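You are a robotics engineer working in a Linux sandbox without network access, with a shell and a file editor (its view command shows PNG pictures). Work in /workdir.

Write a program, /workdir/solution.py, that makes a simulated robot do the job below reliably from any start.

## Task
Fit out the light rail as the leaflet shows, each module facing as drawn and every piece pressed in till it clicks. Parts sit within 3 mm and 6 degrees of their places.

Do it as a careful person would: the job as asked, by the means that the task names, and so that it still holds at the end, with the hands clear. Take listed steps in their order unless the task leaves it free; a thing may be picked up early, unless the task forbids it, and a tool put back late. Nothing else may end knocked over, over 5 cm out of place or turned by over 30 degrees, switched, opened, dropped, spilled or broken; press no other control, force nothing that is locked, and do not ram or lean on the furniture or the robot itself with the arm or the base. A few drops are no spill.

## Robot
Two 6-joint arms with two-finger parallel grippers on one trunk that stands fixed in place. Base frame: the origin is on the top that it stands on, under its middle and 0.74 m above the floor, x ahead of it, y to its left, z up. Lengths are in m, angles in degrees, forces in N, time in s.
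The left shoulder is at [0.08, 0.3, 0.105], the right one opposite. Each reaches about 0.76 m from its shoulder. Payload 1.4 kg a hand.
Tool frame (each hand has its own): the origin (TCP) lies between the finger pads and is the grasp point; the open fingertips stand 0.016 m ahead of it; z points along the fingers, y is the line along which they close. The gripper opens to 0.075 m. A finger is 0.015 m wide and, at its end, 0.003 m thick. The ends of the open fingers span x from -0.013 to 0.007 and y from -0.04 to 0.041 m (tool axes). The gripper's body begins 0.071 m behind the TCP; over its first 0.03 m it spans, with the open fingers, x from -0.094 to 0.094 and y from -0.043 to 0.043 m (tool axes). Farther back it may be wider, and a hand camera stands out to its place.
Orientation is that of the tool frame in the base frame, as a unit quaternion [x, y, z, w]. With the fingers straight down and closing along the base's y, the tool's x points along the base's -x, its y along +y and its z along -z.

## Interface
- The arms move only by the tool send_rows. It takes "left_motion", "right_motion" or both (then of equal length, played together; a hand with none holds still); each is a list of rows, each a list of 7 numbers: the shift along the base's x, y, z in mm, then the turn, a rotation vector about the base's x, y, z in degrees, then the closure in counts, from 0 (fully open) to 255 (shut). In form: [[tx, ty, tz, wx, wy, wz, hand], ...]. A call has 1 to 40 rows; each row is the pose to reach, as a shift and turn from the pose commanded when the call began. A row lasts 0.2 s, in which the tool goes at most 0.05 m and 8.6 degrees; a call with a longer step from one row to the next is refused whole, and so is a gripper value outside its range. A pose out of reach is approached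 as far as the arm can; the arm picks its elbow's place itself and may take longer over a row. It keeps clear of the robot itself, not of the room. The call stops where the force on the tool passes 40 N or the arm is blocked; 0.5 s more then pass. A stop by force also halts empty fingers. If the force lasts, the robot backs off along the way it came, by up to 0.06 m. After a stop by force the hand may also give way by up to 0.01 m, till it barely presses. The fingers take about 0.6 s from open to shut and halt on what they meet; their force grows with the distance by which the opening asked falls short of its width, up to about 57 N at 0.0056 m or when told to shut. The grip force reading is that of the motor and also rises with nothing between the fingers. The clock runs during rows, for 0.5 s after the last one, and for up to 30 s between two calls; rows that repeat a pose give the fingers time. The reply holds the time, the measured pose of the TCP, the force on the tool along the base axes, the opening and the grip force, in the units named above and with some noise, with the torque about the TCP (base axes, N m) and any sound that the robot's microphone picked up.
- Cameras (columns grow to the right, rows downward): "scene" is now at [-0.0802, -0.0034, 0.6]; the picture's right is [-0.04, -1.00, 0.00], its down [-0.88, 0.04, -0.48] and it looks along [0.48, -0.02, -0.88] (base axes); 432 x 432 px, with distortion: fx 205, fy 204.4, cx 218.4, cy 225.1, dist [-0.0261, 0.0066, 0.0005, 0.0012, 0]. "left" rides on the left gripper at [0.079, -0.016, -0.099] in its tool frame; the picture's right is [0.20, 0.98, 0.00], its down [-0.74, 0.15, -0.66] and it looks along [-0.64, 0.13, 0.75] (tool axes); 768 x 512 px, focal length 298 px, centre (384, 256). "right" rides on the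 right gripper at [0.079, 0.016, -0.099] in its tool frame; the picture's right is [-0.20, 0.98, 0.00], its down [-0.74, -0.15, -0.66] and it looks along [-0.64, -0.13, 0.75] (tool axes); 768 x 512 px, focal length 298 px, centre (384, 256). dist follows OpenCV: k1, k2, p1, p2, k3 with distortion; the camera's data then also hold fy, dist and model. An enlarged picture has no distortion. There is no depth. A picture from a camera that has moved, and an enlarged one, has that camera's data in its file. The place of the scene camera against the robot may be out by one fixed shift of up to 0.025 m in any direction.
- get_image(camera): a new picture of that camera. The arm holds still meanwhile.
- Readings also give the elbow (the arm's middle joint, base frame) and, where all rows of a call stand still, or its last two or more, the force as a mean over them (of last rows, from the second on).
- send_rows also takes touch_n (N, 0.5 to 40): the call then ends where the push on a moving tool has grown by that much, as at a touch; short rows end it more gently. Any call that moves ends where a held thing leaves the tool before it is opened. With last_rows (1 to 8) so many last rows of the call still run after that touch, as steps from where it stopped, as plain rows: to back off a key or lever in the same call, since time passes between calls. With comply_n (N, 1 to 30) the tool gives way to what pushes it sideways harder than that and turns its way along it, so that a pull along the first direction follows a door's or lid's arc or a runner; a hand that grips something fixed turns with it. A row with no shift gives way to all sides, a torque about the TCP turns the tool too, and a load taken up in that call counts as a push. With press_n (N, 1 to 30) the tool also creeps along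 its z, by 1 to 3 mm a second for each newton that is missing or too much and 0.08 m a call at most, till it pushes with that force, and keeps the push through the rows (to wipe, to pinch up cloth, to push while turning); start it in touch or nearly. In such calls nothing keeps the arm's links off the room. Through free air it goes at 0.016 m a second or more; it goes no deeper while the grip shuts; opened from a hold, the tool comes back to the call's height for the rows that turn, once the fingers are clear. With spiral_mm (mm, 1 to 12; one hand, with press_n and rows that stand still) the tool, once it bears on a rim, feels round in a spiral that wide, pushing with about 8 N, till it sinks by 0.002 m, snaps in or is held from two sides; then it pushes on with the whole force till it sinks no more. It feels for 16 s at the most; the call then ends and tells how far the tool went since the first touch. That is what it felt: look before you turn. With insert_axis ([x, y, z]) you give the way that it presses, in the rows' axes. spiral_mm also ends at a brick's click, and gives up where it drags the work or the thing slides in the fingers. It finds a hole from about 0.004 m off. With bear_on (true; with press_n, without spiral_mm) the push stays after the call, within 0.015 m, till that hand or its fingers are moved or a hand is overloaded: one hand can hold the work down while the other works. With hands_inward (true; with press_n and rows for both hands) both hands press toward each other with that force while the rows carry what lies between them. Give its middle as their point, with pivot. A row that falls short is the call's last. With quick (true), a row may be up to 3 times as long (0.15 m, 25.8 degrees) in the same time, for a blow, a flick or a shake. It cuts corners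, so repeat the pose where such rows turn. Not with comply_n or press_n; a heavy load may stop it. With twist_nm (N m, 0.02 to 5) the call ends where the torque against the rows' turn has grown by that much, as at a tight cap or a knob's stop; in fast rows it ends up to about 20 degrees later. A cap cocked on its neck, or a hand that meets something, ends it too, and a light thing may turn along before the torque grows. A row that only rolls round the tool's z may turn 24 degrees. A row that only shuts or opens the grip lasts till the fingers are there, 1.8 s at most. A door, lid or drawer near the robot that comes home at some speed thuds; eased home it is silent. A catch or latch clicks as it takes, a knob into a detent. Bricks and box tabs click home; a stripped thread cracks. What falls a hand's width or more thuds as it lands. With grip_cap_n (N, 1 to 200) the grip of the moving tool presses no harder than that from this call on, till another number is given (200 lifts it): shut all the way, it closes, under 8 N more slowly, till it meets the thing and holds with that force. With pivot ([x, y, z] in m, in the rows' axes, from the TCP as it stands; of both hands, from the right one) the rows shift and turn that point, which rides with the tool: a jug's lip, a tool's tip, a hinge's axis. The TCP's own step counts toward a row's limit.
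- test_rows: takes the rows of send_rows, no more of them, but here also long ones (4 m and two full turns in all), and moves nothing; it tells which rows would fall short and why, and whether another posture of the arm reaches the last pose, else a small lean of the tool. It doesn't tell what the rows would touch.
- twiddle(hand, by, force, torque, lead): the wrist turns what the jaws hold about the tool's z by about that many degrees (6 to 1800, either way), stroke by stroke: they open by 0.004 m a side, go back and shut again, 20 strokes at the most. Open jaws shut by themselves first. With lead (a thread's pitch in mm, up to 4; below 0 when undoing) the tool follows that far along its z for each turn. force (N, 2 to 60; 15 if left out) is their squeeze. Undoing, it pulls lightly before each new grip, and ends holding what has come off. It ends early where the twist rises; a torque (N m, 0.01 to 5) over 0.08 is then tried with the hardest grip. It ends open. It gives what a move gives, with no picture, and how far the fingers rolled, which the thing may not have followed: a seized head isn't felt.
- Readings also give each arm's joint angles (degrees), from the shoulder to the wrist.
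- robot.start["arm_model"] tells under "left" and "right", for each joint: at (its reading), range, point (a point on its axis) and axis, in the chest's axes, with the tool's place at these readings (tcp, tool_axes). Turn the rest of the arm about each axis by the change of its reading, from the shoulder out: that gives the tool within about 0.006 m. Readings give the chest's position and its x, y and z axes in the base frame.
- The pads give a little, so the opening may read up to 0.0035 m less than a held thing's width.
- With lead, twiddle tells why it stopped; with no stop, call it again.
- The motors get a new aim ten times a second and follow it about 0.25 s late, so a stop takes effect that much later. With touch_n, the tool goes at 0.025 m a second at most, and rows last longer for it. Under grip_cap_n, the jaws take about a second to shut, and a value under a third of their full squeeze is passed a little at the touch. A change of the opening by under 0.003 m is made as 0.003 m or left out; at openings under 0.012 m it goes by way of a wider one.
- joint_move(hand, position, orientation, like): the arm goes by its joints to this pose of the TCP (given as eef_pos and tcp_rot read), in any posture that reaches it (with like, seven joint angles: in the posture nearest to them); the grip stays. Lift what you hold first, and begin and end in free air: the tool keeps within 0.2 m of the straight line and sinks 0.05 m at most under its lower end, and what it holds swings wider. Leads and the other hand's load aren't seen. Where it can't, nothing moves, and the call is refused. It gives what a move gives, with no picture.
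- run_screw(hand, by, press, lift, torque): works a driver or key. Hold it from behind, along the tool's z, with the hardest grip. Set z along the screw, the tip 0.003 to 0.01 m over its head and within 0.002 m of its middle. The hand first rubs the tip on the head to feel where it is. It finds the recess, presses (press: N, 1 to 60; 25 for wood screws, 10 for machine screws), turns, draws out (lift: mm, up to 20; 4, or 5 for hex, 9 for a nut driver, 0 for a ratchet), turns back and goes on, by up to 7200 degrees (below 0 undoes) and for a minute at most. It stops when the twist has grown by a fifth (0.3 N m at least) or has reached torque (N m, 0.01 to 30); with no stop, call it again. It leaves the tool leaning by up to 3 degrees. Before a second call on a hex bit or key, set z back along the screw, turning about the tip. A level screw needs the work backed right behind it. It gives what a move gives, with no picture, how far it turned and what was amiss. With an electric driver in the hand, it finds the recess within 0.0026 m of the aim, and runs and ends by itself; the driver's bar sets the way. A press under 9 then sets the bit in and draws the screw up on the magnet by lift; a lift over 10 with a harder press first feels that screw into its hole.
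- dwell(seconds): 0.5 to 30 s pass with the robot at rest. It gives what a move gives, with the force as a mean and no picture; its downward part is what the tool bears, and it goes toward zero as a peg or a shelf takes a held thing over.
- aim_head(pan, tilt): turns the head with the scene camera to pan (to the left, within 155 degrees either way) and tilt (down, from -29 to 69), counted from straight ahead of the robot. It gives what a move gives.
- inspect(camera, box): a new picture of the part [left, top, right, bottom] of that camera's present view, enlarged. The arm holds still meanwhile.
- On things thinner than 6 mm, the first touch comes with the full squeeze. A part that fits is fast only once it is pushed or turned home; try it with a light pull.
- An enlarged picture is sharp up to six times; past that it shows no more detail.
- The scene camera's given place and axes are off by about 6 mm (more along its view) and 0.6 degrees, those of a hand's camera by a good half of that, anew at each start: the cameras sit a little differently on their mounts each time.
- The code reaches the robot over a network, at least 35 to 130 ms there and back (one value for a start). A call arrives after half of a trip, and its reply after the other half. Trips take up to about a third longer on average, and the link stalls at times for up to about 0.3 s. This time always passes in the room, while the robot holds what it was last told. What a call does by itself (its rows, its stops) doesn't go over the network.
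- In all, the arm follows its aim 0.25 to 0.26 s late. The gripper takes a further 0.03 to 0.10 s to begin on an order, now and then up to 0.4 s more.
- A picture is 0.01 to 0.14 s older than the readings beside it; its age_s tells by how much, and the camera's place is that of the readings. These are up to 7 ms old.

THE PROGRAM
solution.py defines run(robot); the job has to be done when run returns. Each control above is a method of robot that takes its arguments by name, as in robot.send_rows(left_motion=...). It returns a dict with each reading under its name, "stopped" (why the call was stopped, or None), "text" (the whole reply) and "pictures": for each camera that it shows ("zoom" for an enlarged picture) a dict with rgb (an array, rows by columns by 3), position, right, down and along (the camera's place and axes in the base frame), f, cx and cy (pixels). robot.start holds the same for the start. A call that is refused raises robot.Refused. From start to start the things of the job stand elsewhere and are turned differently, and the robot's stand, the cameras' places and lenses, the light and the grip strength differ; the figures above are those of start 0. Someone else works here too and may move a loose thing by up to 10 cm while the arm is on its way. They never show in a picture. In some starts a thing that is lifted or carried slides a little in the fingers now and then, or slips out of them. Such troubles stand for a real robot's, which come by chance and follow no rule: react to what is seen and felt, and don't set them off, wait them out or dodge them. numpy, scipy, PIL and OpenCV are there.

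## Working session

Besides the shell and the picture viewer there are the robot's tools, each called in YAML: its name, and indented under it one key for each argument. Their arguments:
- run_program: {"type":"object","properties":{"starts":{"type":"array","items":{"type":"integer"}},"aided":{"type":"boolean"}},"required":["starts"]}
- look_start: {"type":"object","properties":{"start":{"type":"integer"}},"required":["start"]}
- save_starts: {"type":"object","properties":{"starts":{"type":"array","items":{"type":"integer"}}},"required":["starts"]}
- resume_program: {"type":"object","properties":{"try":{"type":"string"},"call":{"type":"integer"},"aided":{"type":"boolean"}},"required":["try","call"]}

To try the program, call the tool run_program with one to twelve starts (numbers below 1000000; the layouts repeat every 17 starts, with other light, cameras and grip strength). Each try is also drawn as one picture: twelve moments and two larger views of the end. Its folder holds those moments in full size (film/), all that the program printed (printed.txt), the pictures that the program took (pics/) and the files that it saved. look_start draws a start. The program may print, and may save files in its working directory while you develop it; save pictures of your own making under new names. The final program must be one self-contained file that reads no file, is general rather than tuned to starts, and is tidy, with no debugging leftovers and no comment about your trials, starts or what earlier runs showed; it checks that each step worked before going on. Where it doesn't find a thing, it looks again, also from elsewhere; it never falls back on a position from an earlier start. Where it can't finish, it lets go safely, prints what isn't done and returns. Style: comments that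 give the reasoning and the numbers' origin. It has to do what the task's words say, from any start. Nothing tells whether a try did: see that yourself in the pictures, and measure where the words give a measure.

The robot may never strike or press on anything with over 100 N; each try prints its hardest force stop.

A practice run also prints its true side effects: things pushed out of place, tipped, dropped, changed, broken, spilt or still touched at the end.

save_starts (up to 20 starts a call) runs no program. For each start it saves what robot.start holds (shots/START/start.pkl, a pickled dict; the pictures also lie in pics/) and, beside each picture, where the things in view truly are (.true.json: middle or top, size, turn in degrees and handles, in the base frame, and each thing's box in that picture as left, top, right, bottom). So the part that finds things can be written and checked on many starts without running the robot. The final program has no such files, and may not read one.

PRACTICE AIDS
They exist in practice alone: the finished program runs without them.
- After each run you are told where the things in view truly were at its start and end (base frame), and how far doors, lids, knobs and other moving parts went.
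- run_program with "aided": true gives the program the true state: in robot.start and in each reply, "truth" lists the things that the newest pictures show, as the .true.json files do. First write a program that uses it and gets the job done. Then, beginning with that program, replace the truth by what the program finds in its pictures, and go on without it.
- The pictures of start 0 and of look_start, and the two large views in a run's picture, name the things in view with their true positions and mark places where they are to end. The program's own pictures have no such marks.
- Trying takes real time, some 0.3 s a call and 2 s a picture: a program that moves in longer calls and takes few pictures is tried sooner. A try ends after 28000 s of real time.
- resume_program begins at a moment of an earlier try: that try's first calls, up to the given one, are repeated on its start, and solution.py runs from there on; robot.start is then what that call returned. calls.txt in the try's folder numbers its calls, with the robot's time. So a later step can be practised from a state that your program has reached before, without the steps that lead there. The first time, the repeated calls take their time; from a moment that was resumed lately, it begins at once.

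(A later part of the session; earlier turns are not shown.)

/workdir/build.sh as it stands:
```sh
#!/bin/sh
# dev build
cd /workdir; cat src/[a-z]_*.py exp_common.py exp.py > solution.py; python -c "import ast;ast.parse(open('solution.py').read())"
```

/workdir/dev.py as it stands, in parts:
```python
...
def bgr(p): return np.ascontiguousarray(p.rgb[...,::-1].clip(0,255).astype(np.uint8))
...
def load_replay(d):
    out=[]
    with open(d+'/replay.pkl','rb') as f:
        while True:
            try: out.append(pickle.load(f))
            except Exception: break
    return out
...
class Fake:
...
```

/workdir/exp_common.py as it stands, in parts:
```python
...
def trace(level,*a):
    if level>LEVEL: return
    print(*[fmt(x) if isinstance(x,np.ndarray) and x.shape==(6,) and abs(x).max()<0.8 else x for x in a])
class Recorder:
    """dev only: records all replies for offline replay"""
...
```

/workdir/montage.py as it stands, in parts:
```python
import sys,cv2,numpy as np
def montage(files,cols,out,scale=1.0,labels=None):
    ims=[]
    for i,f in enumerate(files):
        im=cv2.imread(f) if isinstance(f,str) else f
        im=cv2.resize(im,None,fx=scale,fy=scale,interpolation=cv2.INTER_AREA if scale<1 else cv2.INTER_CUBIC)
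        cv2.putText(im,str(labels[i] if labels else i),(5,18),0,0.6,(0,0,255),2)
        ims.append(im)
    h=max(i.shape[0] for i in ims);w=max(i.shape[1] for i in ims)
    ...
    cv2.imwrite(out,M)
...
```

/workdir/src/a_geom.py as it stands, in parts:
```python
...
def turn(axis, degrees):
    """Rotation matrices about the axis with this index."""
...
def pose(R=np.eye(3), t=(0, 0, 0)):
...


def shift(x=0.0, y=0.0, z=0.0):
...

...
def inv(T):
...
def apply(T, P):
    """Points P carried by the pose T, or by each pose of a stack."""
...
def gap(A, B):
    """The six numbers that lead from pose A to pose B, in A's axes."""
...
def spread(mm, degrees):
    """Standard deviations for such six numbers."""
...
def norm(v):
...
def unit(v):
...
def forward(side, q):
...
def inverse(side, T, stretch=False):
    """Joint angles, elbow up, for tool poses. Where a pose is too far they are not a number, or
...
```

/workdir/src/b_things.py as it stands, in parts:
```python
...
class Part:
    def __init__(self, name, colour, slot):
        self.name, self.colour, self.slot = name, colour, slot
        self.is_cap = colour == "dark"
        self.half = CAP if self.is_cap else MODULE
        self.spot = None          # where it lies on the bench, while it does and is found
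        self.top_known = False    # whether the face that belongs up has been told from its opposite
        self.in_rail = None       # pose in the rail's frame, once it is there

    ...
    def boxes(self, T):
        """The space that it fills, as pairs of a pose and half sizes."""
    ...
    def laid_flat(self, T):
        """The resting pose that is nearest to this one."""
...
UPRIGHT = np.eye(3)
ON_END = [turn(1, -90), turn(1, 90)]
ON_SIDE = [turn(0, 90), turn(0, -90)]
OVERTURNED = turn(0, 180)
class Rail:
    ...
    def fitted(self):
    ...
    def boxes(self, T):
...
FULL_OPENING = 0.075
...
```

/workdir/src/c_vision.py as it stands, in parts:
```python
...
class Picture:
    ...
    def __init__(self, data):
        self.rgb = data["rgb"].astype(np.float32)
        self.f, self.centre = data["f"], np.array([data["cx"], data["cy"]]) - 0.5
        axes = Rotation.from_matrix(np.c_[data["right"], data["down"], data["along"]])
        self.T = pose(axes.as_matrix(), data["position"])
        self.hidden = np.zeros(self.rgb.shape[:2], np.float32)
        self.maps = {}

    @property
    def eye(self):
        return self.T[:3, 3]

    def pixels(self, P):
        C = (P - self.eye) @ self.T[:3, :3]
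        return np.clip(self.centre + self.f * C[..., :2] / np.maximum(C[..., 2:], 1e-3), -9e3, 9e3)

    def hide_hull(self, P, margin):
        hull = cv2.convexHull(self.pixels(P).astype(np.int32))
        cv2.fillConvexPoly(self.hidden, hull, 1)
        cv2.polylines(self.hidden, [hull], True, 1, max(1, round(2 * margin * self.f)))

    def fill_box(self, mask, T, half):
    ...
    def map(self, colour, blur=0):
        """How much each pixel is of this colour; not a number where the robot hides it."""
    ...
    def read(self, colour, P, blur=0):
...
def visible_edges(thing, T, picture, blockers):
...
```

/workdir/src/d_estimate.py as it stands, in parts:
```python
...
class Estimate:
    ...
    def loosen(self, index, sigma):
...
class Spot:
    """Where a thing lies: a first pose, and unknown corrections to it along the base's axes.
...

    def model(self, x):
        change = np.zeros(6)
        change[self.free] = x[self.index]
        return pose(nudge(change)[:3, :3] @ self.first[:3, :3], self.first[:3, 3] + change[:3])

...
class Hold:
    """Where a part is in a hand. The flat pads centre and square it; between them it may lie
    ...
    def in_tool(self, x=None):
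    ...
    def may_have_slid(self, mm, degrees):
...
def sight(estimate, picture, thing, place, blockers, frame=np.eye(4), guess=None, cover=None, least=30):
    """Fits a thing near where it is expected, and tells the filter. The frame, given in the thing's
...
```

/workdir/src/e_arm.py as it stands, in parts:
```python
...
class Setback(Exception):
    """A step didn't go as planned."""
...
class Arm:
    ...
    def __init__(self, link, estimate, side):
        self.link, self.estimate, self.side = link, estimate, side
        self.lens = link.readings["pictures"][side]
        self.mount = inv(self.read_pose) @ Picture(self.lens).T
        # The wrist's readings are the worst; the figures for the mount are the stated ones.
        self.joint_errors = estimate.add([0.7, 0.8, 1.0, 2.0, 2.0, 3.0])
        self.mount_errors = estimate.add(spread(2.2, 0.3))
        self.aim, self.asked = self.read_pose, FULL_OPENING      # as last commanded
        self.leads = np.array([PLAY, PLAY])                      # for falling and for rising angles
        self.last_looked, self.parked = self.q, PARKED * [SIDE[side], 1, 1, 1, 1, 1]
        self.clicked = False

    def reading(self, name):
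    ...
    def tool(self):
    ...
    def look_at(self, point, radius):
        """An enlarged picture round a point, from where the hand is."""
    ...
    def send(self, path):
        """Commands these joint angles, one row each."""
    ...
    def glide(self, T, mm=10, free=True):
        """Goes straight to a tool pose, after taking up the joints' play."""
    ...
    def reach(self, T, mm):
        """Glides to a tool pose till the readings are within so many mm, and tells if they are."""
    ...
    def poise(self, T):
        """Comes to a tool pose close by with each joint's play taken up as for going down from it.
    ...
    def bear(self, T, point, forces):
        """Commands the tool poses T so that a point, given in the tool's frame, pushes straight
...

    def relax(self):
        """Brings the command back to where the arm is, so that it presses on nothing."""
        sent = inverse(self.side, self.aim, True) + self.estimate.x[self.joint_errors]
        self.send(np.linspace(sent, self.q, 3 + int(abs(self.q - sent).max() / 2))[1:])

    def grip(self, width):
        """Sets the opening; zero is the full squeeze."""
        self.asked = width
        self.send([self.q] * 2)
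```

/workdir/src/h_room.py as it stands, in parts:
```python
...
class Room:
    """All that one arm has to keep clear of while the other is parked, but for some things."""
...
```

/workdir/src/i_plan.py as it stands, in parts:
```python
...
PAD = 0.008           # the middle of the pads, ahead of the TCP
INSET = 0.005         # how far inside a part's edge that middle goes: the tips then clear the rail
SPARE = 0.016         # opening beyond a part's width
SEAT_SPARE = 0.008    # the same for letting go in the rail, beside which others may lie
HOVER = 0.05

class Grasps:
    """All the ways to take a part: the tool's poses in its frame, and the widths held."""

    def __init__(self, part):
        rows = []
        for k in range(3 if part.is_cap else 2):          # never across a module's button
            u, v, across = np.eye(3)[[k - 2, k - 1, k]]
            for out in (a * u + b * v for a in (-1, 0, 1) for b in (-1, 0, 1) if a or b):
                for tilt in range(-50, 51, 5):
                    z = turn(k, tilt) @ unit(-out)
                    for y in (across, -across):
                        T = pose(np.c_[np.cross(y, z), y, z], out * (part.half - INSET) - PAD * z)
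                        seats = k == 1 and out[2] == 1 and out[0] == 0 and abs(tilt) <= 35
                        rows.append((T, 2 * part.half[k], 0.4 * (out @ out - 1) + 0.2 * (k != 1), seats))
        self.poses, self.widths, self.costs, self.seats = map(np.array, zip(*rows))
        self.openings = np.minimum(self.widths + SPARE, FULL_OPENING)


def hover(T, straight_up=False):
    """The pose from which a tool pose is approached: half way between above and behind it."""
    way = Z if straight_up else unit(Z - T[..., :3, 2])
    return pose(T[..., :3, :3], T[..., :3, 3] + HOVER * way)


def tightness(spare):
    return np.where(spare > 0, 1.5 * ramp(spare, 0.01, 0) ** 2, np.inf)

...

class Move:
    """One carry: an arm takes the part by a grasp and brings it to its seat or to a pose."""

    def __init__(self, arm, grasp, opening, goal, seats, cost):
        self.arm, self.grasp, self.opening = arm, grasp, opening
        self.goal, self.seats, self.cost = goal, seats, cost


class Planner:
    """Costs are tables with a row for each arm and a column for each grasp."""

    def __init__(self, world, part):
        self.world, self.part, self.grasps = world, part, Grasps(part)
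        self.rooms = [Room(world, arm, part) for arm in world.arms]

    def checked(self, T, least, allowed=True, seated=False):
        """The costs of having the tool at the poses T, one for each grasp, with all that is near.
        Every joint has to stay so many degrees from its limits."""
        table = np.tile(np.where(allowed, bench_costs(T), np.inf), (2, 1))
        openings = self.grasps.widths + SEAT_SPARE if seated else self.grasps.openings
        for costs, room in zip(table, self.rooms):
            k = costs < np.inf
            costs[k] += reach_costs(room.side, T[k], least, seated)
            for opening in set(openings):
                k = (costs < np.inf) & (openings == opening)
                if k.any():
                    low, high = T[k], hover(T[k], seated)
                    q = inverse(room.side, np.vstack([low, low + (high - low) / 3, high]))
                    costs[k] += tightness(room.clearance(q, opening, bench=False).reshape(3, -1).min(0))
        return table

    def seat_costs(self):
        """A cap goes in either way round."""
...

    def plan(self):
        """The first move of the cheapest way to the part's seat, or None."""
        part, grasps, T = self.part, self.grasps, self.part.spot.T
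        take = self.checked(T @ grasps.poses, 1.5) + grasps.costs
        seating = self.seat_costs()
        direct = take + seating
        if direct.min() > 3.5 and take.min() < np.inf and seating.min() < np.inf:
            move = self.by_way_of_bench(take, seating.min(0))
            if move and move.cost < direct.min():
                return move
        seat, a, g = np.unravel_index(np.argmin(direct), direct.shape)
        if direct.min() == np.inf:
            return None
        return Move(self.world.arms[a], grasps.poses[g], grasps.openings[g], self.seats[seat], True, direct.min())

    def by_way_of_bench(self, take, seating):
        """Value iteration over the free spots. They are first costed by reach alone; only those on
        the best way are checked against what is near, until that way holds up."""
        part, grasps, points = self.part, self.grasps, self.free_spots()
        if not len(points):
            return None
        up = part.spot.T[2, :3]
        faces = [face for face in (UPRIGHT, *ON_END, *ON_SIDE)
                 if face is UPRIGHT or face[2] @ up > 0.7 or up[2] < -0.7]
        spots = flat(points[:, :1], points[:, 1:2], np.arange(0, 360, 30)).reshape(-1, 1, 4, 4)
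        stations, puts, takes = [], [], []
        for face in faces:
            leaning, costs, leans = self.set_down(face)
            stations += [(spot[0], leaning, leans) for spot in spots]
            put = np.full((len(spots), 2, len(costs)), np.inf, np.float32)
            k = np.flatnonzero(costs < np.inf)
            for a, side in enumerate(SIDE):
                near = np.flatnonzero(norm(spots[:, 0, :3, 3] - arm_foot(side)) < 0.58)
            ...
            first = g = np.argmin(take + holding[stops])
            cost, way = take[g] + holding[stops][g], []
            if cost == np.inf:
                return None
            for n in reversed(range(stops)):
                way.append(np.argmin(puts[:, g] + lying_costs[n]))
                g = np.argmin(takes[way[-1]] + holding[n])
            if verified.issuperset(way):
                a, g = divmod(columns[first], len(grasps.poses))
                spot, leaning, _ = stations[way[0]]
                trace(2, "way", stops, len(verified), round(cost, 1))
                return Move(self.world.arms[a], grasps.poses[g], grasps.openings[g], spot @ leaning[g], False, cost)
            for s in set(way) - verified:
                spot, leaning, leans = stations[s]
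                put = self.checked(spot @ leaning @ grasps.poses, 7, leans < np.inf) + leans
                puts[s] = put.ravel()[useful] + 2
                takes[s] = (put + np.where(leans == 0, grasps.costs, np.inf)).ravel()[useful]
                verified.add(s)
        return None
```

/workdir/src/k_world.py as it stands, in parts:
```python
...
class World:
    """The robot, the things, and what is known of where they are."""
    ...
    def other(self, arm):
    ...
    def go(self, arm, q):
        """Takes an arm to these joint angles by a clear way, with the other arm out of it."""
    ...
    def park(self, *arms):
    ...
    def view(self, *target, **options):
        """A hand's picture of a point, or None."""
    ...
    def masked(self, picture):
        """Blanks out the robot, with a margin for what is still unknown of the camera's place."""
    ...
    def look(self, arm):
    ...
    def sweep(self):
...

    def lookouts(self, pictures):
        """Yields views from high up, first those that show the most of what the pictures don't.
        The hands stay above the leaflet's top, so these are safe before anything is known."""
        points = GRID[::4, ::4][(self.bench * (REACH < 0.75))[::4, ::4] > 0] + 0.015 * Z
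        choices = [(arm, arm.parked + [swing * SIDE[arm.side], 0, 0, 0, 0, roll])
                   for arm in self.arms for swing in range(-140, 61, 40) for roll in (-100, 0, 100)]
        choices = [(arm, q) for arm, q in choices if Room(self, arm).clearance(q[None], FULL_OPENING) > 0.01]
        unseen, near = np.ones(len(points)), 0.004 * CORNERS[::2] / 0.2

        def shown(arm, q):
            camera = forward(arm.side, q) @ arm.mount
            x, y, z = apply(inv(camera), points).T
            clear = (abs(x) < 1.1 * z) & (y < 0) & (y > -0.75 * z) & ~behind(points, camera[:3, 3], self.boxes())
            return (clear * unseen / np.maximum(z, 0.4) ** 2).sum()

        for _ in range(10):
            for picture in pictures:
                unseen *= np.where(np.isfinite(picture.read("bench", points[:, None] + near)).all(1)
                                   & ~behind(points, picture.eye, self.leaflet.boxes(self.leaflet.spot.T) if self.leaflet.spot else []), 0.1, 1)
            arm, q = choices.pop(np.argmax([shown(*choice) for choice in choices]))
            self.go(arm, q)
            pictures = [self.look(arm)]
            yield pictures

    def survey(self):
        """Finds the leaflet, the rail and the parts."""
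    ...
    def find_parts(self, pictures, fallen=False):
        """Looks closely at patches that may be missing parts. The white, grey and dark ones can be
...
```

```bash
cd /workdir; export OMP_NUM_THREADS=1 OPENBLAS_NUM_THREADS=1; cat > ed.py <<'E'
def sub(f,a,b,n=1):
    f=f if '/' in f or f.endswith('.py') else [x for x in __import__('glob').glob('/workdir/src/%s_*.py'%f)][0]
    s=open(f).read()
    assert s.count(a)>=1,(f,a)
    if n==1: assert s.count(a)==1,(f,a,s.count(a))
    open(f,'w').write(s.replace(a,b))
def between(f,a,b,new):
    f=[x for x in __import__('glob').glob('/workdir/src/%s_*.py'%f)][0]
    s=open(f).read()
    assert s.count(a)==1,(f,a,s.count(a))
    i=s.index(a);j=s.index(b,i+1) if b else len(s)
    open(f,'w').write(s[:i]+new+s[j:])
E
python - <<'E'
from ed import *
sub('e',"[0.7, 0.8, 1.0, 2.0, 2.0, 3.0]","[0.8, 1.0, 1.2, 2.5, 2.5, 3.0]")
between('e','    def relax(self):',None,'''    def relax(self):
        """Brings the command back to where the arm is, so that it presses on nothing."""
        self.send(np.linspace(self.sent, self.q, 3 + int(abs(self.q - self.sent).max() / 2))[1:])

    def grip(self, width):
        """Sets the opening; zero is the full squeeze."""
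        if width != self.asked:
            self.asked = width
            self.send([self.sent] * 2)
''')
sub('e','''    def model(self, x):
        return forward(''','''    @property
    def sent(self):
        return inverse(self.side, self.aim, True) + self.estimate.x[self.joint_errors]

    def model(self, x):
        return forward(''')
between('i','class Grasps:','def hover','''class Grasps:
    """All the ways to take a part: the tool's poses in its frame, and the widths held. If the part
    is in a hand, that grasp comes last."""

    def __init__(self, part):
        poses = []
        for k in range(3 if part.is_cap else 2):          # never across a module's button
            u, v, across = np.eye(3)[[k - 2, k - 1, k]]
            for out in (a * u + b * v for a in (-1, 0, 1) for b in (-1, 0, 1) if a or b):
                for tilt in range(-50, 51, 5):
                    z = turn(k, tilt) @ unit(-out)
                    poses += [pose(np.c_[np.cross(y, z), y, z], out * (part.half - INSET) - PAD * z)
                              for y in (across, -across)]
        if isinstance(part.spot, Hold):
            poses.append(inv(part.spot.in_tool()))
        self.poses = np.array(poses)
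        across, pads = abs(self.poses[:, :3, 1]).round(), apply(self.poses, [PAD * Z])[:, 0]
        self.widths = 2 * across @ part.half
        self.openings = np.minimum(self.widths + SPARE, FULL_OPENING)
        # A corner is a poorer hold than the middle of an edge, and can't be pressed straight in.
        corner = (abs(pads) > part.half / 2).sum(1) > 1
        self.costs = 0.4 * corner + 0.2 * (1 - across[:, 1])
        self.seats = (across[:, 1] == 1) & ~corner & (pads[:, 2] > 0) & (-self.poses[:, 2, 2] > np.cos(np.radians(38)))


''')
between('i','class Move:','    def checked','''class Move:
    """One carry: an arm takes the part by a grasp and brings it to its seat or to a pose."""

    def __init__(self, planner, column, goal, seats, cost):
        a, g = divmod(column, len(planner.grasps.poses))
        self.part, self.arm = planner.part, planner.world.arms[a]
        self.grasp, self.width = planner.grasps.poses[g], planner.grasps.widths[g]
        self.opening, self.goal, self.seats, self.cost = planner.grasps.openings[g], goal, seats, cost


class Planner:
    """Costs are tables with a row for each arm and a column for each grasp."""

    def __init__(self, world, part, *ignored):
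        self.world, self.part, self.grasps = world, part, Grasps(part)
        self.rooms = [Room(world, arm, part, *ignored) for arm in world.arms]

''')
between('i','    def plan(self):','    def by_way_of_bench','''    def take_costs(self):
        spot = self.part.spot
        if isinstance(spot, Hold):
            table = np.full((2, len(self.grasps.poses)), np.inf)
            table[self.world.arms.index(spot.arm), -1] = 0
            return table
        return self.checked(spot.T @ self.grasps.poses, 1.5) + self.grasps.costs

    def plan(self):
        """The first move of the cheapest way to the part's seat, or None."""
        take, seating = self.take_costs(), self.seat_costs()
        direct = (take + seating).reshape(len(seating), -1)
        if direct.min() > 3.5 and take.min() < np.inf and seating.min() < np.inf:
            move = self.by_way_of_bench(take, seating.min(0))
            if move and move.cost < direct.min():
                return move
        seat, column = np.unravel_index(np.argmin(direct), direct.shape)
        return Move(self, column, self.seats[seat], True, direct.min()) if direct.min() < np.inf else None

''')
sub('i','''                a, g = divmod(columns[first], len(grasps.poses))
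                spot, leaning, _ = stations[way[0]]
                trace(2, "way", stops, len(verified), round(cost, 1))
                return Move(self.world.arms[a], grasps.poses[g], grasps.openings[g], spot @ leaning[g], False, cost)
''','''                spot, leaning, _ = stations[way[0]]
                trace(2, "way", stops, len(verified), round(cost, 1))
                return Move(self, columns[first], spot @ leaning[columns[first] % len(leaning)], False, cost)
''')
sub('i','''        up = part.spot.T[2, :3]
        faces = [face for face in (UPRIGHT, *ON_END, *ON_SIDE)
                 if face is UPRIGHT or face[2] @ up > 0.7 or up[2] < -0.7]
''','''        up = part.spot.T[2, :3]
        faces = [face for face in (UPRIGHT, *ON_END, *ON_SIDE, OVERTURNED)
                 if face is UPRIGHT or face[2] @ up > 0.4 or (up[2] < -0.4 and face[2, 2] == 0)]
''')
sub('k','''    def lookouts(self, pictures):''','''    def refind(self, part, near):
        """Searches for a part: round where it was last, then all over the bench."""
        def views():
            self.park(*self.arms)
            yield [self.masked(self.head.look_at(near, 0.2))]
            picture = self.view(near * [1, 1, 0], 0.25)
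            yield [picture] if picture else []
            self.park(*self.arms)
            pictures = self.sweep()
            yield pictures
            yield from self.lookouts(pictures)

        for pictures in views():
            self.find_parts(pictures, fallen=True)
            if part.spot:
                return
        raise Setback("it can't be found")

    def lookouts(self, pictures):''')
sub('b','''        self.top_known = False ''','''        self.last_seen = 0.3 * X  # where to begin a search for it
        self.top_known = False ''')
E
cat > src/l_job.py <<'E'
# ------------------------------------------------------------------ the job

ATTEMPTS = 14                 # carries and setbacks for one part; a cap needs up to four carries
CATCH_HEIGHT = 0.0035         # a part rests so far above its seat before it snaps in


class Job:
    def __init__(self, world):
        self.world = world

    def fit(self, part):
        """Works on a part till it is in the rail, and tells whether it is."""
        for _ in range(ATTEMPTS):
            try:
                self.advance(part)
            except Setback as setback:
                print(f"{part.name}: {setback}")
                self.recover()
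            if part.in_rail is not None:
                return True
        return False

    def advance(self, part):
        """One carry: of the part, of one that is in its way, or of what is still in a hand."""
        world = self.world
        held = next(filter(None, map(world.held, world.arms)), None)
        if not held:
            if not part.spot:
                world.refind(part, part.last_seen)
            if not part.top_known:
                self.find_top(part)
            move = self.choose(part)
            trace(1, "PLAN", move.part.name, move.arm.side, move.seats, round(move.cost, 1), "tilt", tilt(move.part.spot.T @ move.grasp), tilt(move.goal @ move.grasp))
            self.take(move)
            held = move.part
        move = (held is part and Planner(world, held).plan()) or self.aside(held)
        trace(1, "HELD", move.seats, round(move.cost, 1), move.goal[:3, 3] * 1000, tilt(move.goal @ move.grasp))
        if move.seats:
            self.insert(move)
        else:
            self.put_down(move)

    def choose(self, part):
        """The next move for a part; or for a loose one, if the way is much easier without that."""
        world = self.world
        move = Planner(world, part).plan()
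        if move:
            return move
        seat = (world.rail.spot.T @ part.seat())[:3, 3]
        loose = [other for other in world.parts if other.spot and other is not part]
        loose.sort(key=lambda other: min(norm(other.spot.T[:3, 3] - at) for at in (seat, part.spot.T[:3, 3])))
        for others in ([*loose[:1]], loose[1:2], loose[:2], loose[:3]):
            if others and Planner(world, part, *others).plan():
                return self.aside(others[0])
        raise Setback("no grasp leads to its seat")

    def aside(self, part):
        """A move to a free spot of the bench, from which the part can be taken well."""
        planner = Planner(self.world, part)
        move = planner.by_way_of_bench(planner.take_costs(), np.zeros((2, len(planner.grasps.poses))))
        if not move:
            raise Setback(f"the {part.name} can't be moved aside")
        return move

    def lose(self, part):
        part.last_seen, part.spot = part.spot.T[:3, 3], None

    def confirm(self, arm, part):
        """Looks whether a loose part lies as expected. If not, it is sought in the same picture."""
        picture = self.world.look(arm)
        if not self.world.sight(picture, part):
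            self.lose(part)
            self.world.find_parts([picture], fallen=True)
            raise Setback(f"the {part.name} isn't where it was")
        return picture

    def take(self, move):
        world, arm, part = self.world, move.arm, move.part
        arm.grip(move.opening)
        world.go(arm, inverse(arm.side, hover(part.spot.T @ move.grasp)))
        world.estimate.loosen(part.spot.index, spread(1, 1)[part.spot.free])
        self.confirm(arm, part)
        target = part.spot.T @ move.grasp
        arm.glide(target + (hover(target) - target) / 2)
        self.confirm(arm, part)
        for _ in range(3):
            arm.glide(part.spot.T @ move.grasp)
            self.confirm(arm, part)
            miss = gap(move.grasp, inv(part.spot.T) @ arm.tool)
            trace(1, "take", miss)
            if norm(miss[:3] * [1, 0.5, 1]) < 0.0015:
                break
        if norm(miss[:3] * [1, 0.5, 1]) > 0.004:
            raise Setback("the fingers don't get round it")
        arm.grip(0)
        trace(1, "grip", arm.opening, arm.reading("grasp_force"))
        # The pads give, so the opening reads a little less than the width.
        if not -0.004 < arm.opening - move.width < 0.002:
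            arm.grip(move.opening)
            raise Setback("the fingers didn't close on it")
        part.spot = Hold(arm, inv(arm.tool) @ part.spot.T)
        arm.glide(hover(arm.tool), mm=14)
        self.check_hold(arm, part)

    def check_hold(self, arm, part):
        """Sees how the part sits in the fingers, and gives the picture."""
        picture = self.world.look(arm)
        before = part.spot.in_tool()  #DEV
        for mm, degrees in ((0.15, 0.3), (3, 6), (7, 20)):
            part.spot.may_have_slid(mm, degrees)
            if self.world.sight(picture, part, least=15):
                trace(1 if norm(gap(before, part.spot.in_tool())[:3]) > 0.0005 else 2, "hold", mm, gap(before, part.spot.in_tool()))
                return picture
        raise Setback("it isn't seen in the fingers")

    def put_down(self, move):
        world, arm, part = self.world, move.arm, move.part
        world.go(arm, inverse(arm.side, hover(move.goal @ move.grasp)))
        self.check_hold(arm, part)
        goal = move.goal @ inv(part.spot.in_tool())
        arm.reach(shift(z=0.006) @ goal, 2)
        # The bench's height is known to some 3 mm; so much too low presses with 3 N at the most.
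        arm.glide(shift(z=-0.003) @ goal, mm=3, free=False)
        trace(1, "put", gap(pose(t=goal[:3, 3]), pose(t=arm.tool[:3, 3])))
        arm.relax()
        T = part.laid_flat(part.spot.T)
        arm.grip(move.opening)
        part.spot = Spot(world.estimate, T, 4, 4)
        arm.glide(hover(arm.tool), mm=14)
        self.confirm(arm, part)

    def insert(self, move):
        world, arm, part = self.world, move.arm, move.part
        seat = inv(world.rail.spot.T) @ move.goal

        def above(height):
            return shift(z=height) @ world.rail.spot.T @ seat @ inv(part.spot.in_tool())

        def miss():
            """Looks how far the part is from its seat."""
            picture = self.check_hold(arm, part)
            if not world.sight(picture, world.rail, frame=part.seat()):
                raise Setback("the rail isn't seen")
            off = gap(world.rail.spot.T @ seat, part.spot.T)
            trace(1, "miss", off)
            return off

        world.go(arm, inverse(arm.side, above(HOVER)))
        miss()
        for _ in range(3):
            arm.glide(above(0.036))
            if norm(miss()[:2]) < 0.002:
                break
        arm.glide(above(0.012))
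        miss()
        # The slot takes a part that is up to 1.4 mm off.
        for _ in range(6):
            arm.poise(above(0.012))
            off = miss()
            if abs(off[:2]).max() + part.half[0] * abs(off[5]) < 0.0009:
                break
        middle = part.spot.in_tool()[:3, 3]
        arm.bear([above(h) for h in (0.0095, 0.007, 0.005, CATCH_HEIGHT, CATCH_HEIGHT, CATCH_HEIGHT)], middle, [0, 0, 0, 3, 6, 6])
        if miss()[2] > CATCH_HEIGHT + 0.0015:
            raise Setback("it didn't enter its slot")
        arm.clicked = False
        for force in (22, 27, 31, 35):
            arm.bear([above(0.002)] * 4, middle, [force - 12, force - 5, force, force] if force == 22 else [force] * 4)
            trace(1, "press", force, arm.clicked, arm.reading("ft_force"), gap(world.rail.spot.T @ seat, part.spot.T))
            if arm.clicked:
                break
        arm.relax()
        if miss()[2] > 0.0015:
            raise Setback("it didn't snap in")
        arm.grip(move.width + SEAT_SPARE)
        part.spot, part.in_rail = None, seat
        arm.glide(hover(arm.tool, True), mm=12)

    def recover(self):
        """Brings each hand clear of the things, and notes what it has lost."""
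        for arm in self.world.arms:
            part = self.world.held(arm)
            if part and arm.opening < 2 * part.half.min() - 0.005:
                self.lose(part)
            if arm.tool[2, 3] < 0.065:
                arm.relax()
                arm.glide(hover(arm.tool, True), mm=12)
E
cat > exp.py <<'E'
import sys,types,os
def tilt(T): return round(np.degrees(np.arccos(-T[2,2].clip(-1,1)))*-np.sign(T[2,0]))
def checkpoint(w,tag):
    m=sys.modules.setdefault('sol',types.ModuleType('sol'))
    for k,v in list(globals().items()):
        if isinstance(v,type) and v.__module__ in (World.__module__,'sol'): v.__module__='sol';setattr(m,k,v)
    if w is None: return
    r=w.link.robot;w.link.robot=None
    if type(r.robot).__name__!='Fake': pickle.dump(w,open('ck_%d.pkl'%r.n,'wb'))
    w.link.robot=r;print('== %s call %d clock %.0f real %.0f'%(tag,r.n,w.link.readings['clock'],time.time()-T0))
def layout_truth(robot):
    tr=pickle.load(open('/workdir/truths.pkl','rb'))
    return min(tr.values(),key=lambda t:sum(min(norm(np.subtract(a['centre'],b['centre'])) for b in t) for a in robot.start['truth']))
NR=[0]
def find_top(self,part):
    w=self.world
    t=min([t for t in w.link.truths if 'cap' in t['name']],key=lambda t:norm(part.spot.T[:2,3]-t['centre'][:2]))
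    if part.spot.T[:3,2]@turn(2,t['yaw']+180)[:,0]<0: part.spot.first=part.spot.first@pose(turn(1,180))
    part.top_known=True
    for way in (0,180):
        T=part.spot.T@pose(turn(1,way))
        p=w.view(apply(T,part.half*Z),0.14,T[:3,2])
        if p and w.sight(p,part):
            z=w.masked(p.camera.look_at(part.spot.T[:3,3],0.035))
            NR[0]+=1
            pickle.dump((z.rgb.astype(np.uint8),z.f,z.centre,z.T,part.spot.T@pose(turn(1,way)),way==0),open('rib_%d.pkl'%NR[0],'wb'))
Job.find_top=find_top
def run(robot):
    global T0
    T0=time.time();checkpoint(None,'')
    cfg=open('/workdir/resume.txt').read().split() if os.path.exists('/workdir/resume.txt') else []
    if cfg:
        w=pickle.load(open(cfg[0],'rb'));w.link.robot=Recorder(robot);w.link.robot.n=int(cfg[0].split('_')[-1][:-4])
    else:
        w=World(Recorder(robot));w.link.truths=layout_truth(robot)
        w.survey();checkpoint(w,'survey')
    job=Job(w)
    for part in w.parts:
        if part.in_rail is None:
            ok=job.fit(part);checkpoint(w,part.name+' '+str(ok))
            if not ok: break
    w.park(*w.arms)
E
./build.sh
```

```text
(no output)
```

run_program:
  starts: [12]
  aided: true

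```text
start 12: the program ran to its end; ended at 335 s after 262 calls; force stops 0; side effects: put grey is still touched; picture: runs/022_start12/film.png
truly, at the start (base frame, m): feed module middle [0.221, -0.057, 0.013], turned -138.0 degrees; green light module middle [0.17, -0.197, 0.016], turned -19.0 degrees; red light module middle [0.264, 0.224, 0.016], turned -38.0 degrees; white light module middle [-0.059, 0.134, 0.016], turned 137.0 degrees; yellow light module middle [0.681, 0.337, 0.016], turned -141.0 degrees; purple light module middle [0.51, 0.389, 0.016], turned -35.0 degrees; end cap middle [0.471, 0.166, 0.011], turned 56.0 degrees; end cap middle [0.358, 0.04, 0.011], turned 105.0 degrees; light rail leaflet middle [0.557, -0.009, 0.133], turned -138.0 degrees
truly, at the end (base frame, m): feed module middle [0.227, 0.509, 0.305], turned -130.0 degrees; green light module middle [0.17, -0.197, 0.016], turned -19.0 degrees; red light module middle [0.264, 0.224, 0.016], turned -38.0 degrees; white light module middle [-0.059, 0.134, 0.016], turned 137.0 degrees; yellow light module middle [0.681, 0.337, 0.016], turned -141.0 degrees; purple light module middle [0.51, 0.389, 0.016], turned -35.0 degrees; end cap middle [0.471, 0.166, 0.011], turned 56.0 degrees; end cap middle [0.358, 0.04, 0.011], turned 105.0 degrees
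.19 0.18 -0.13]
miss [-0.01 -0.55 36.16 | 0.01 -0.12 -0.01]
miss [-0.06 -0.39 12.29 | 0.04 -0.09 -0.04]
miss [0.81 1.32 11.88 | 0.02 -0.06 0.15]
miss [1.06 0.36 10.88 | -0.07 -0.01 -0.19]
miss [0.24 0.05 11.59 | -0.02 0.06 -0.10]
miss [-0.96 -0.01 5.42 | 0.00 0.17 -0.11]
feed module: it didn't enter its slot
HELD True 0.8 [423.88 300.51  20.  ] 0
miss [-0.92 0.01 55.56 | 0.27 0.43 -0.05]
miss [0.27 -0.40 36.95 | -0.02 -0.02 0.08]
miss [0.29 0.41 12.34 | -0.10 -0.08 -0.11]
miss [0.45 1.59 11.77 | 0.15 -0.03 -0.23]
miss [0.10 0.18 11.34 | -0.01 -0.15 0.03]
miss [0.34 -0.09 5.56 | 0.04 0.13 0.03]
feed module: it didn't enter its slot
HELD True 0.8 [423.88 300.46  20.  ] 0
miss [0.02 0.39 55.23 | 0.10 0.07 -0.12]
miss [0.27 -0.75 37.55 | -0.05 0.14 0.38]
miss [0.01 0.13 13.33 | 0.22 0.27 0.16]
miss [0.77 1.07 12.20 | 0.14 -0.06 -0.17]
miss [0.71 0.62 13.00 | -0.03 0.11 -0.24]
miss [-0.24 -0.06 5.77 | 0.01 -0.08 0.13]
feed module: it didn't enter its slot
HELD True 0.9 [423.83 300.47  20.  ] 1
miss [0.26 -0.16 55.94 | -0.03 -0.29 0.17]
miss [0.67 -0.27 35.21 | -0.24 -0.02 0.02]
miss [-0.08 0.68 12.99 | -0.09 -0.08 0.16]
miss [-0.04 0.01 11.05 | -0.07 0.23 0.00]
miss [-0.45 -0.11 6.54 | 0.00 0.18 -0.05]
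feed module: it didn't enter its slot
HELD True 0.8 [423.79 300.46  20.  ] 1
miss [0.21 -0.11 56.70 | -0.08 0.15 -0.09]
miss [0.03 0.08 35.53 | -0.11 -0.30 0.32]
miss [0.20 0.07 13.04 | -0.04 -0.21 0.05]
miss [-0.56 1.00 12.27 | 0.09 0.02 0.10]
miss [0.32 -0.29 11.26 | 0.02 0.17 -0.31]
miss [-0.17 -0.14 6.32 | 0.11 0.11 0.04]
feed module: it didn't enter its slot
HELD True 0.9 [423.71 300.43  20.  ] 1
miss [-0.46 0.20 55.37 | 0.14 -0.03 -0.05]
miss [0.87 -0.90 37.04 | -0.06 -0.24 0.12]
miss [0.37 -0.36 11.28 | -0.15 -0.24 -0.13]
miss [-0.03 0.17 11.65 | -0.01 0.02 -0.07]
miss [-0.23 -0.14 5.36 | 0.08 0.20 -0.10]
feed module: it didn't enter its slot
HELD True 0.9 [423.66 300.39  20.  ] 0
miss [-0.34 0.14 55.61 | 0.28 0.37 -0.16]
miss [-0.08 -0.08 36.52 | -0.02 -0.05 0.25]
miss [-0.28 0.05 12.32 | 0.04 0.04 -0.03]
miss [0.18 0.59 12.51 | 0.14 -0.08 0.03]
miss [-0.29 -0.10 6.33 | -0.08 0.33 0.02]
feed module: it didn't enter its slot
HELD True 0.9 [423.61 300.41  20.  ] 0
miss [-0.17 -0.20 56.74 | 0.17 0.25 0.14]
miss [0.31 -0.04 36.13 | -0.13 -0.06 -0.06]
miss [0.12 0.46 12.64 | 0.06 0.05 0.09]
miss [-0.01 -0.15 11.73 | 0.04 -0.04 -0.19]
miss [0.07 -0.16 5.53 | 0.07 0.28 -0.16]
feed module: it didn't enter its slot
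== feed module False call 261 clock 331 real 260
```

```bash
cd /workdir; head -60 runs/022_start12/printed.txt | cut -c1-200; grep -n -i "snap\|heard" runs/022_start12/printed.txt | head
```

```text
matches [(np.float64(0.8), 'green', [0.18, -0.21]), (np.float64(0.6), 'red', [0.28, 0.22]), (np.float64(0.57), 'yellow', [0.7, 0.33]), (np.float64(0.79), 'purple', [0.53, 0.39])]
matches [(np.float64(0.8), 'grey', [0.23, -0.07]), (np.float64(0.06), 'grey', [0.7, 0.82]), (np.float64(0.03), 'grey', [0.35, 0.03]), (np.float64(0.01), 'grey', [0.47, -0.43]), (np.float64(0.88), 'whi
calibrate left rail [-20.  -8.  68.  85.   0.  90.] True [-0.34  0.04  0.23 -1.89 -0.2  -3.43]
calibrate left rail [  0.  -8.  68.  85.   0. -75.] True [-0.59 -0.19 -0.23 -0.3   0.11 -3.58]
calibrate right rail [70. -8. 68. 85.  0. 75.] True [ 0.52  1.15  0.74  1.17 -1.07  0.62]
calibrate right rail [ 60.  -8.  68.  85.   0. -75.] True [ 0.32  1.11  0.72  0.43 -0.82  0.7 ]
arrow {}
arrow {}
arrow {}
arrow {180: np.float32(0.85916746)}
== survey call 72 clock 137 real 80
PLAN feed module left True 0.9 tilt 0 0
take [-0.28 0.52 -0.76 | -0.37 -0.03 0.09]
grip 0.0392 50.9
HELD True 0.9 [423.57 300.65  20.  ] 0
miss [-0.03 0.25 52.09 | 0.06 0.41 0.23]
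miss [1.58 -1.39 36.06 | -0.03 0.05 0.17]
miss [0.78 -0.55 34.83 | -0.14 -0.25 0.09]
miss [-0.06 -1.98 10.60 | -0.49 0.02 -0.19]
miss [0.40 -0.45 10.63 | -0.22 0.08 0.08]
miss [0.38 0.02 5.33 | -0.00 0.26 -0.03]
feed module: it didn't enter its slot
HELD True 0.8 [423.77 300.66  20.  ] 0
miss [0.86 0.42 53.86 | -0.03 0.26 0.05]
miss [1.50 -0.24 36.76 | 0.08 -0.12 0.04]
miss [0.08 -0.73 13.20 | -0.12 0.13 -0.39]
miss [-0.41 1.15 12.11 | -0.21 0.14 -0.05]
miss [0.34 0.22 11.08 | -0.13 -0.05 -0.40]
miss [-0.79 0.00 5.09 | 0.08 0.16 0.06]
feed module: it didn't enter its slot
HELD True 0.8 [423.81 300.63  20.  ] 0
miss [-1.00 0.61 54.89 | 0.17 0.11 -0.03]
miss [0.22 -0.46 36.00 | 0.01 -0.01 0.24]
miss [0.16 0.02 12.37 | 0.07 0.04 0.00]
miss [0.94 0.81 11.80 | 0.08 -0.06 -0.23]
miss [-0.03 0.40 11.59 | -0.02 0.05 0.07]
miss [-0.38 -0.01 5.73 | -0.13 0.11 0.24]
feed module: it didn't enter its slot
HELD True 0.8 [423.91 300.59  20.  ] 0
miss [0.28 -0.12 55.18 | -0.14 -0.09 0.38]
miss [0.63 -0.45 36.91 | -0.16 -0.32 0.04]
miss [-0.17 0.35 12.47 | -0.17 -0.32 -0.04]
miss [0.85 1.14 10.76 | 0.02 -0.20 -0.09]
miss [0.82 0.34 10.91 | 0.02 -0.01 -0.20]
miss [-0.48 0.61 12.32 | -0.01 0.21 0.15]
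miss [-0.05 -0.04 5.60 | 0.10 0.22 0.20]
feed module: it didn't enter its slot
HELD True 0.8 [423.88 300.59  20.  ] 1
miss [-0.09 0.08 55.35 | 0.20 0.09 0.09]
miss [0.86 -0.81 38.09 | 0.08 -0.04 -0.02]
miss [-0.06 0.31 13.79 | 0.18 0.08 0.02]
miss [-0.32 1.06 12.42 | 0.17 -0.03 0.02]
miss [0.22 -0.64 10.68 | -0.04 0.12 -0.13]
miss [0.14 -0.16 5.77 | 0.27 0.29 -0.16]
feed module: it didn't enter its slot
HELD True 0.8 [423.95 300.51  20.  ] 1
miss [-0.12 0.12 55.67 | 0.42 0.25 -0.28]
miss [0.52 -0.84 36.41 | -0.27 -0.05 0.24]
miss [-0.56 0.26 12.63 | -0.03 -0.10 0.00]
miss [1.73 -0.90 9.88 | -0.20 -0.07 -0.14]
```

```bash
cd /workdir; export OMP_NUM_THREADS=1 OPENBLAS_NUM_THREADS=1; sed -n 73,110p runs/022_start12/calls.txt | tr '\n' ';'; cat > t.py <<'E'
exec(open('/workdir/dev.py').read())
log=load_replay(sys.argv[1]);side=sys.argv[2];a,b=map(int,sys.argv[3:5])
def rp(r): return pose(Rotation.from_quat(r[side+'_tcp_rot']).as_matrix(),r[side+'_eef_pos'])
aim=rp(log[0][2]);np.set_printoptions(precision=2,suppress=True,linewidth=200)
for k,(n,args,r) in enumerate(log):
    if n=='send_rows' and side+'_motion' in args:
        row=np.array(args[side+'_motion'][-1]);aim=pose(Rotation.from_rotvec(row[3:6],degrees=True).as_matrix()@aim[:3,:3],aim[:3,3]+row[:3]/1000)
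        if r['stopped']: aim=rp(r)
        if a<=k<=b: print(k,len(args[side+'_motion']),'cmd-read q',inverse(side,aim)-inverse(side,rp(r)),'dxyz',(aim-rp(r))[:3,3]*1000,'z %.1f'%(rp(r)[2,3]*1000),'F',r[side+'_ft_force'],r['stopped'] or '', inverse(side,rp(r)).round() if k==a else '')
E
cp t.py tq.py; python tq.py runs/022_start12 left 84 125
```

```text
73 138.8 s send_rows;74 143.3 s send_rows;75 143.3 s get_image;76 145.1 s send_rows;77 145.1 s get_image;78 146.8 s send_rows;79 146.9 s get_image;80 148.7 s send_rows;81 150.5 s send_rows;82 150.6 s get_image;83 154.7 s send_rows;84 154.7 s get_image;85 156.3 s send_rows;86 156.4 s get_image;87 157.8 s send_rows;88 157.8 s get_image;89 159.6 s send_rows;90 159.7 s get_image;91 161.6 s send_rows;92 161.7 s get_image;93 163.7 s send_rows;94 163.7 s get_image;95 165.1 s send_rows;96 167.1 s send_rows;97 167.2 s get_image;98 168.8 s send_rows;99 168.8 s get_image;100 170.6 s send_rows;101 170.7 s get_image;102 172.7 s send_rows;103 172.7 s get_image;104 174.7 s send_rows;105 174.8 s get_image;106 176.7 s send_rows;107 176.8 s get_image;108 177.9 s send_rows;109 179.9 s send_rows;110 180.0 s get_image;85 4 cmd-read q [ 0.26  0.74  0.22 -0.36 -0.41 -0.69] dxyz [-0.28  0.82 -5.23] z 74.2 F [-0.6, -0.3, 0.3]  
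87 3 cmd-read q [ 0.11  0.46 -0.61  0.3  -0.45 -0.52] dxyz [ 1.09 -0.26 -0.02] z 72.7 F [-2.0, -0.5, -1.2]  
89 5 cmd-read q [ 0.04  0.28  0.59 -0.5   0.01 -0.49] dxyz [-1.45  0.41 -4.15] z 48.2 F [0.9, 0.9, 0.4]  
91 6 cmd-read q [ 0.15  0.36  0.39 -0.3   0.06  0.15] dxyz [-1.    0.97 -3.78] z 48.4 F [1.9, -0.5, 0.1]  
93 6 cmd-read q [ 0.26  2.02  1.45 -1.72  0.98  0.09] dxyz [ -3.14   4.18 -18.78] z 42.6 F [1.2, -0.4, 7.8]  
95 3 cmd-read q [ 0.23  0.16 -0.02 -0.11  0.11 -0.07] dxyz [ 0.3  1.8 -1. ] z 43.6 F [1.0, 0.2, 0.3]  
96 7 cmd-read q [ 0.05 -0.84 -0.8   0.54  0.04 -0.1 ] dxyz [1.19 0.57 8.35] z 91.8 F [-1.4, 0.5, -2.1]  
98 4 cmd-read q [ 0.18  0.71  0.14 -0.23 -0.31 -0.44] dxyz [-0.3   0.46 -4.73] z 74.7 F [-0.1, -0.8, 0.1]  
100 5 cmd-read q [ 0.28  0.68  0.31 -0.47  0.01 -0.25] dxyz [-0.38  1.88 -5.46] z 50.8 F [0.8, -0.7, 1.0]  
102 6 cmd-read q [ 0.32  0.42  0.71 -0.51 -0.08  0.13] dxyz [-1.72  1.59 -5.41] z 49.8 F [-1.1, -0.4, 0.7]  
104 6 cmd-read q [ 0.37  0.25  0.61 -0.55 -0.01  0.38] dxyz [-0.83  2.07 -4.12] z 48.7 F [0.1, 0.5, 0.4]  
106 6 cmd-read q [ 0.26  1.9   1.66 -1.8   0.92  0.26] dxyz [ -3.64   3.87 -18.81] z 42.2 F [-0.6, -1.1, 7.5]  
108 2 cmd-read q [ 0.19  0.14  0.   -0.07  0.22  0.07] dxyz [ 0.1  1.8 -1. ] z 43.2 F [1.7, -0.3, 1.0]  
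109 7 cmd-read q [-0.02 -1.01 -0.45  0.4  -0.    0.02] dxyz [ 0.37 -0.12  7.96] z 92.9 F [-0.1, -0.2, -1.6]  
111 4 cmd-read q [-0.22  0.57  0.23 -0.21  0.12  0.31] dxyz [-0.39 -1.21 -4.45] z 73.9 F [2.4, 0.3, 0.6]  
113 5 cmd-read q [-0.2   0.6   0.22 -0.3   0.03 -0.5 ] dxyz [-0.78 -0.94 -4.6 ] z 50.0 F [-0.8, -0.6, 0.4]  
115 6 cmd-read q [ 0.27  0.63  0.15 -0.18  0.08  0.46] dxyz [-0.4   1.69 -4.46] z 49.5 F [-0.9, 0.0, -0.5]  
117 6 cmd-read q [ 0.31  0.52  0.21 -0.18  0.07  0.25] dxyz [-0.67  1.94 -4.01] z 49.2 F [-0.8, 0.1, 0.0]  
119 6 cmd-read q [ 0.27  2.06  1.54 -1.81  0.8  -0.  ] dxyz [ -3.26   3.8  -19.3 ] z 43.0 F [1.2, -0.9, 7.8]  
121 3 cmd-read q [ 0.21  0.12  0.02 -0.06  0.22  0.05] dxyz [-0.   1.9 -0.9] z 43.9 F [0.4, 0.1, 0.0]  
122 7 cmd-read q [-0.05 -0.97 -0.72  0.42  0.08 -0.1 ] dxyz [1.33 0.04 8.73] z 93.0 F [-0.2, -0.1, -1.6]  
124 4 cmd-read q [-0.03  0.41  0.55 -0.63 -0.24 -0.38] dxyz [-0.32 -0.73 -4.78] z 74.6 F [-0.9, 0.5, 0.5]  
```

```bash
cd /workdir; export OMP_NUM_THREADS=1 OPENBLAS_NUM_THREADS=1; cat > rp.py <<'E'
# replay: python rp.py RUNDIR CKPT|- out call1,call2.. [crop x0 y0 x1 y1] ; draws all known things on those pictures
exec(open('/workdir/dev.py').read())
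src=open('/workdir/exp.py').read();exec(src)
LEVEL=int(os.environ.get('L',0))
d,ck,out,calls=sys.argv[1:5];calls=list(map(int,calls.split(',')));crop=list(map(int,sys.argv[5:9]))
T0=time.time();checkpoint(None,'')
fake=Fake(d,max(calls)+1);ims={}
old=World.sight
def s(self,picture,thing,**o):
    r=old(self,picture,thing,**o)
    if fake.k in calls:
        im=bgr(picture);k=3 if crop else 1
        im=cv2.resize(im,None,fx=k,fy=k,interpolation=cv2.INTER_CUBIC)
        for t in (*self.parts,self.rail,self.leaflet):
            if t.spot:
                e=visible_edges(t,t.spot.T,picture,self.boxes(t,*self.rail.fitted() if t is self.rail else ()))
                if len(e['at']):
                    for u in picture.pixels(apply(t.spot.T,e['at'])): cv2.circle(im,tuple(((u+.5)*k-.5).round().astype(int).tolist()),1,(0,255,0) if t is self.rail else (255,0,255),-1)
        if crop: im=im[crop[1]*k:crop[3]*k,crop[0]*k:crop[2]*k]
        ims[fake.k]=im
    return r
World.sight=s
try:
    if ck!='-':
        w=pickle.load(open(f'{d}/ck_{ck}.pkl' if '/' not in ck else ck,'rb'));w.link.robot=Recorder(fake);fake.k=int(ck) if '/' not in ck else 0
        go_on(w)
    else: run(fake)
except Diverged as e: print('diverged',e)
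fs=[]
for i,im in ims.items(): cv2.imwrite(f'/tmp/{i}.png',im);fs.append(f'/tmp/{i}.png')
if fs: os.system('python /workdir/montage.py /workdir/v/%s.png %d %s '%(out,min(len(fs),int(os.environ.get('C',2))),os.environ.get('S',0.8))+' '.join(fs))
E
python - <<'E'
from ed import *
sub('exp.py','''    job=Job(w)
''','''    go_on(w)
def go_on(w):
    job=Job(w)
''')
sub('exp.py','''            pickle.dump((z.rgb''','''            if type(w.link.robot.robot).__name__!='Fake': pickle.dump((z.rgb''')
E
S=1 python rp.py runs/022_start12 72 c5b 94 180 0 600 330
```

```text
feed module: it didn't enter its slot
diverged call 95 send_rows
```

View /workdir/v/c5b.png

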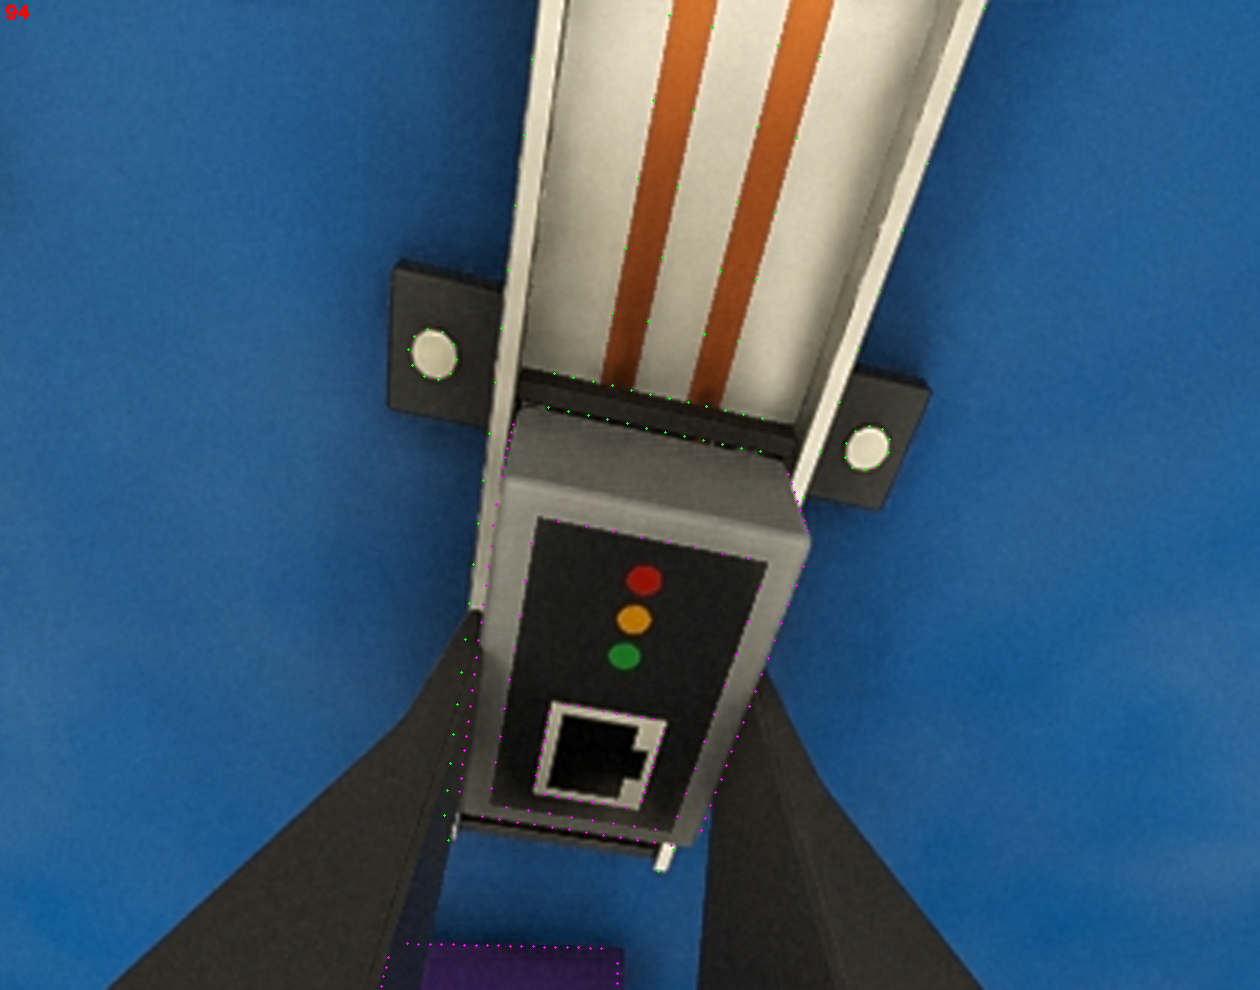

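```bash
cd /workdir; python - <<'E'
from ed import *
sub('l','''        if miss()[2] > CATCH_HEIGHT + 0.0015:
''','''        off = miss()
        if off[2] > 0.0075 or abs(off[0]) > 0.0012:
''')
E
echo /workdir/runs/022_start12/ck_72.pkl > resume.txt; ./build.sh
```

```text
(no output)
```

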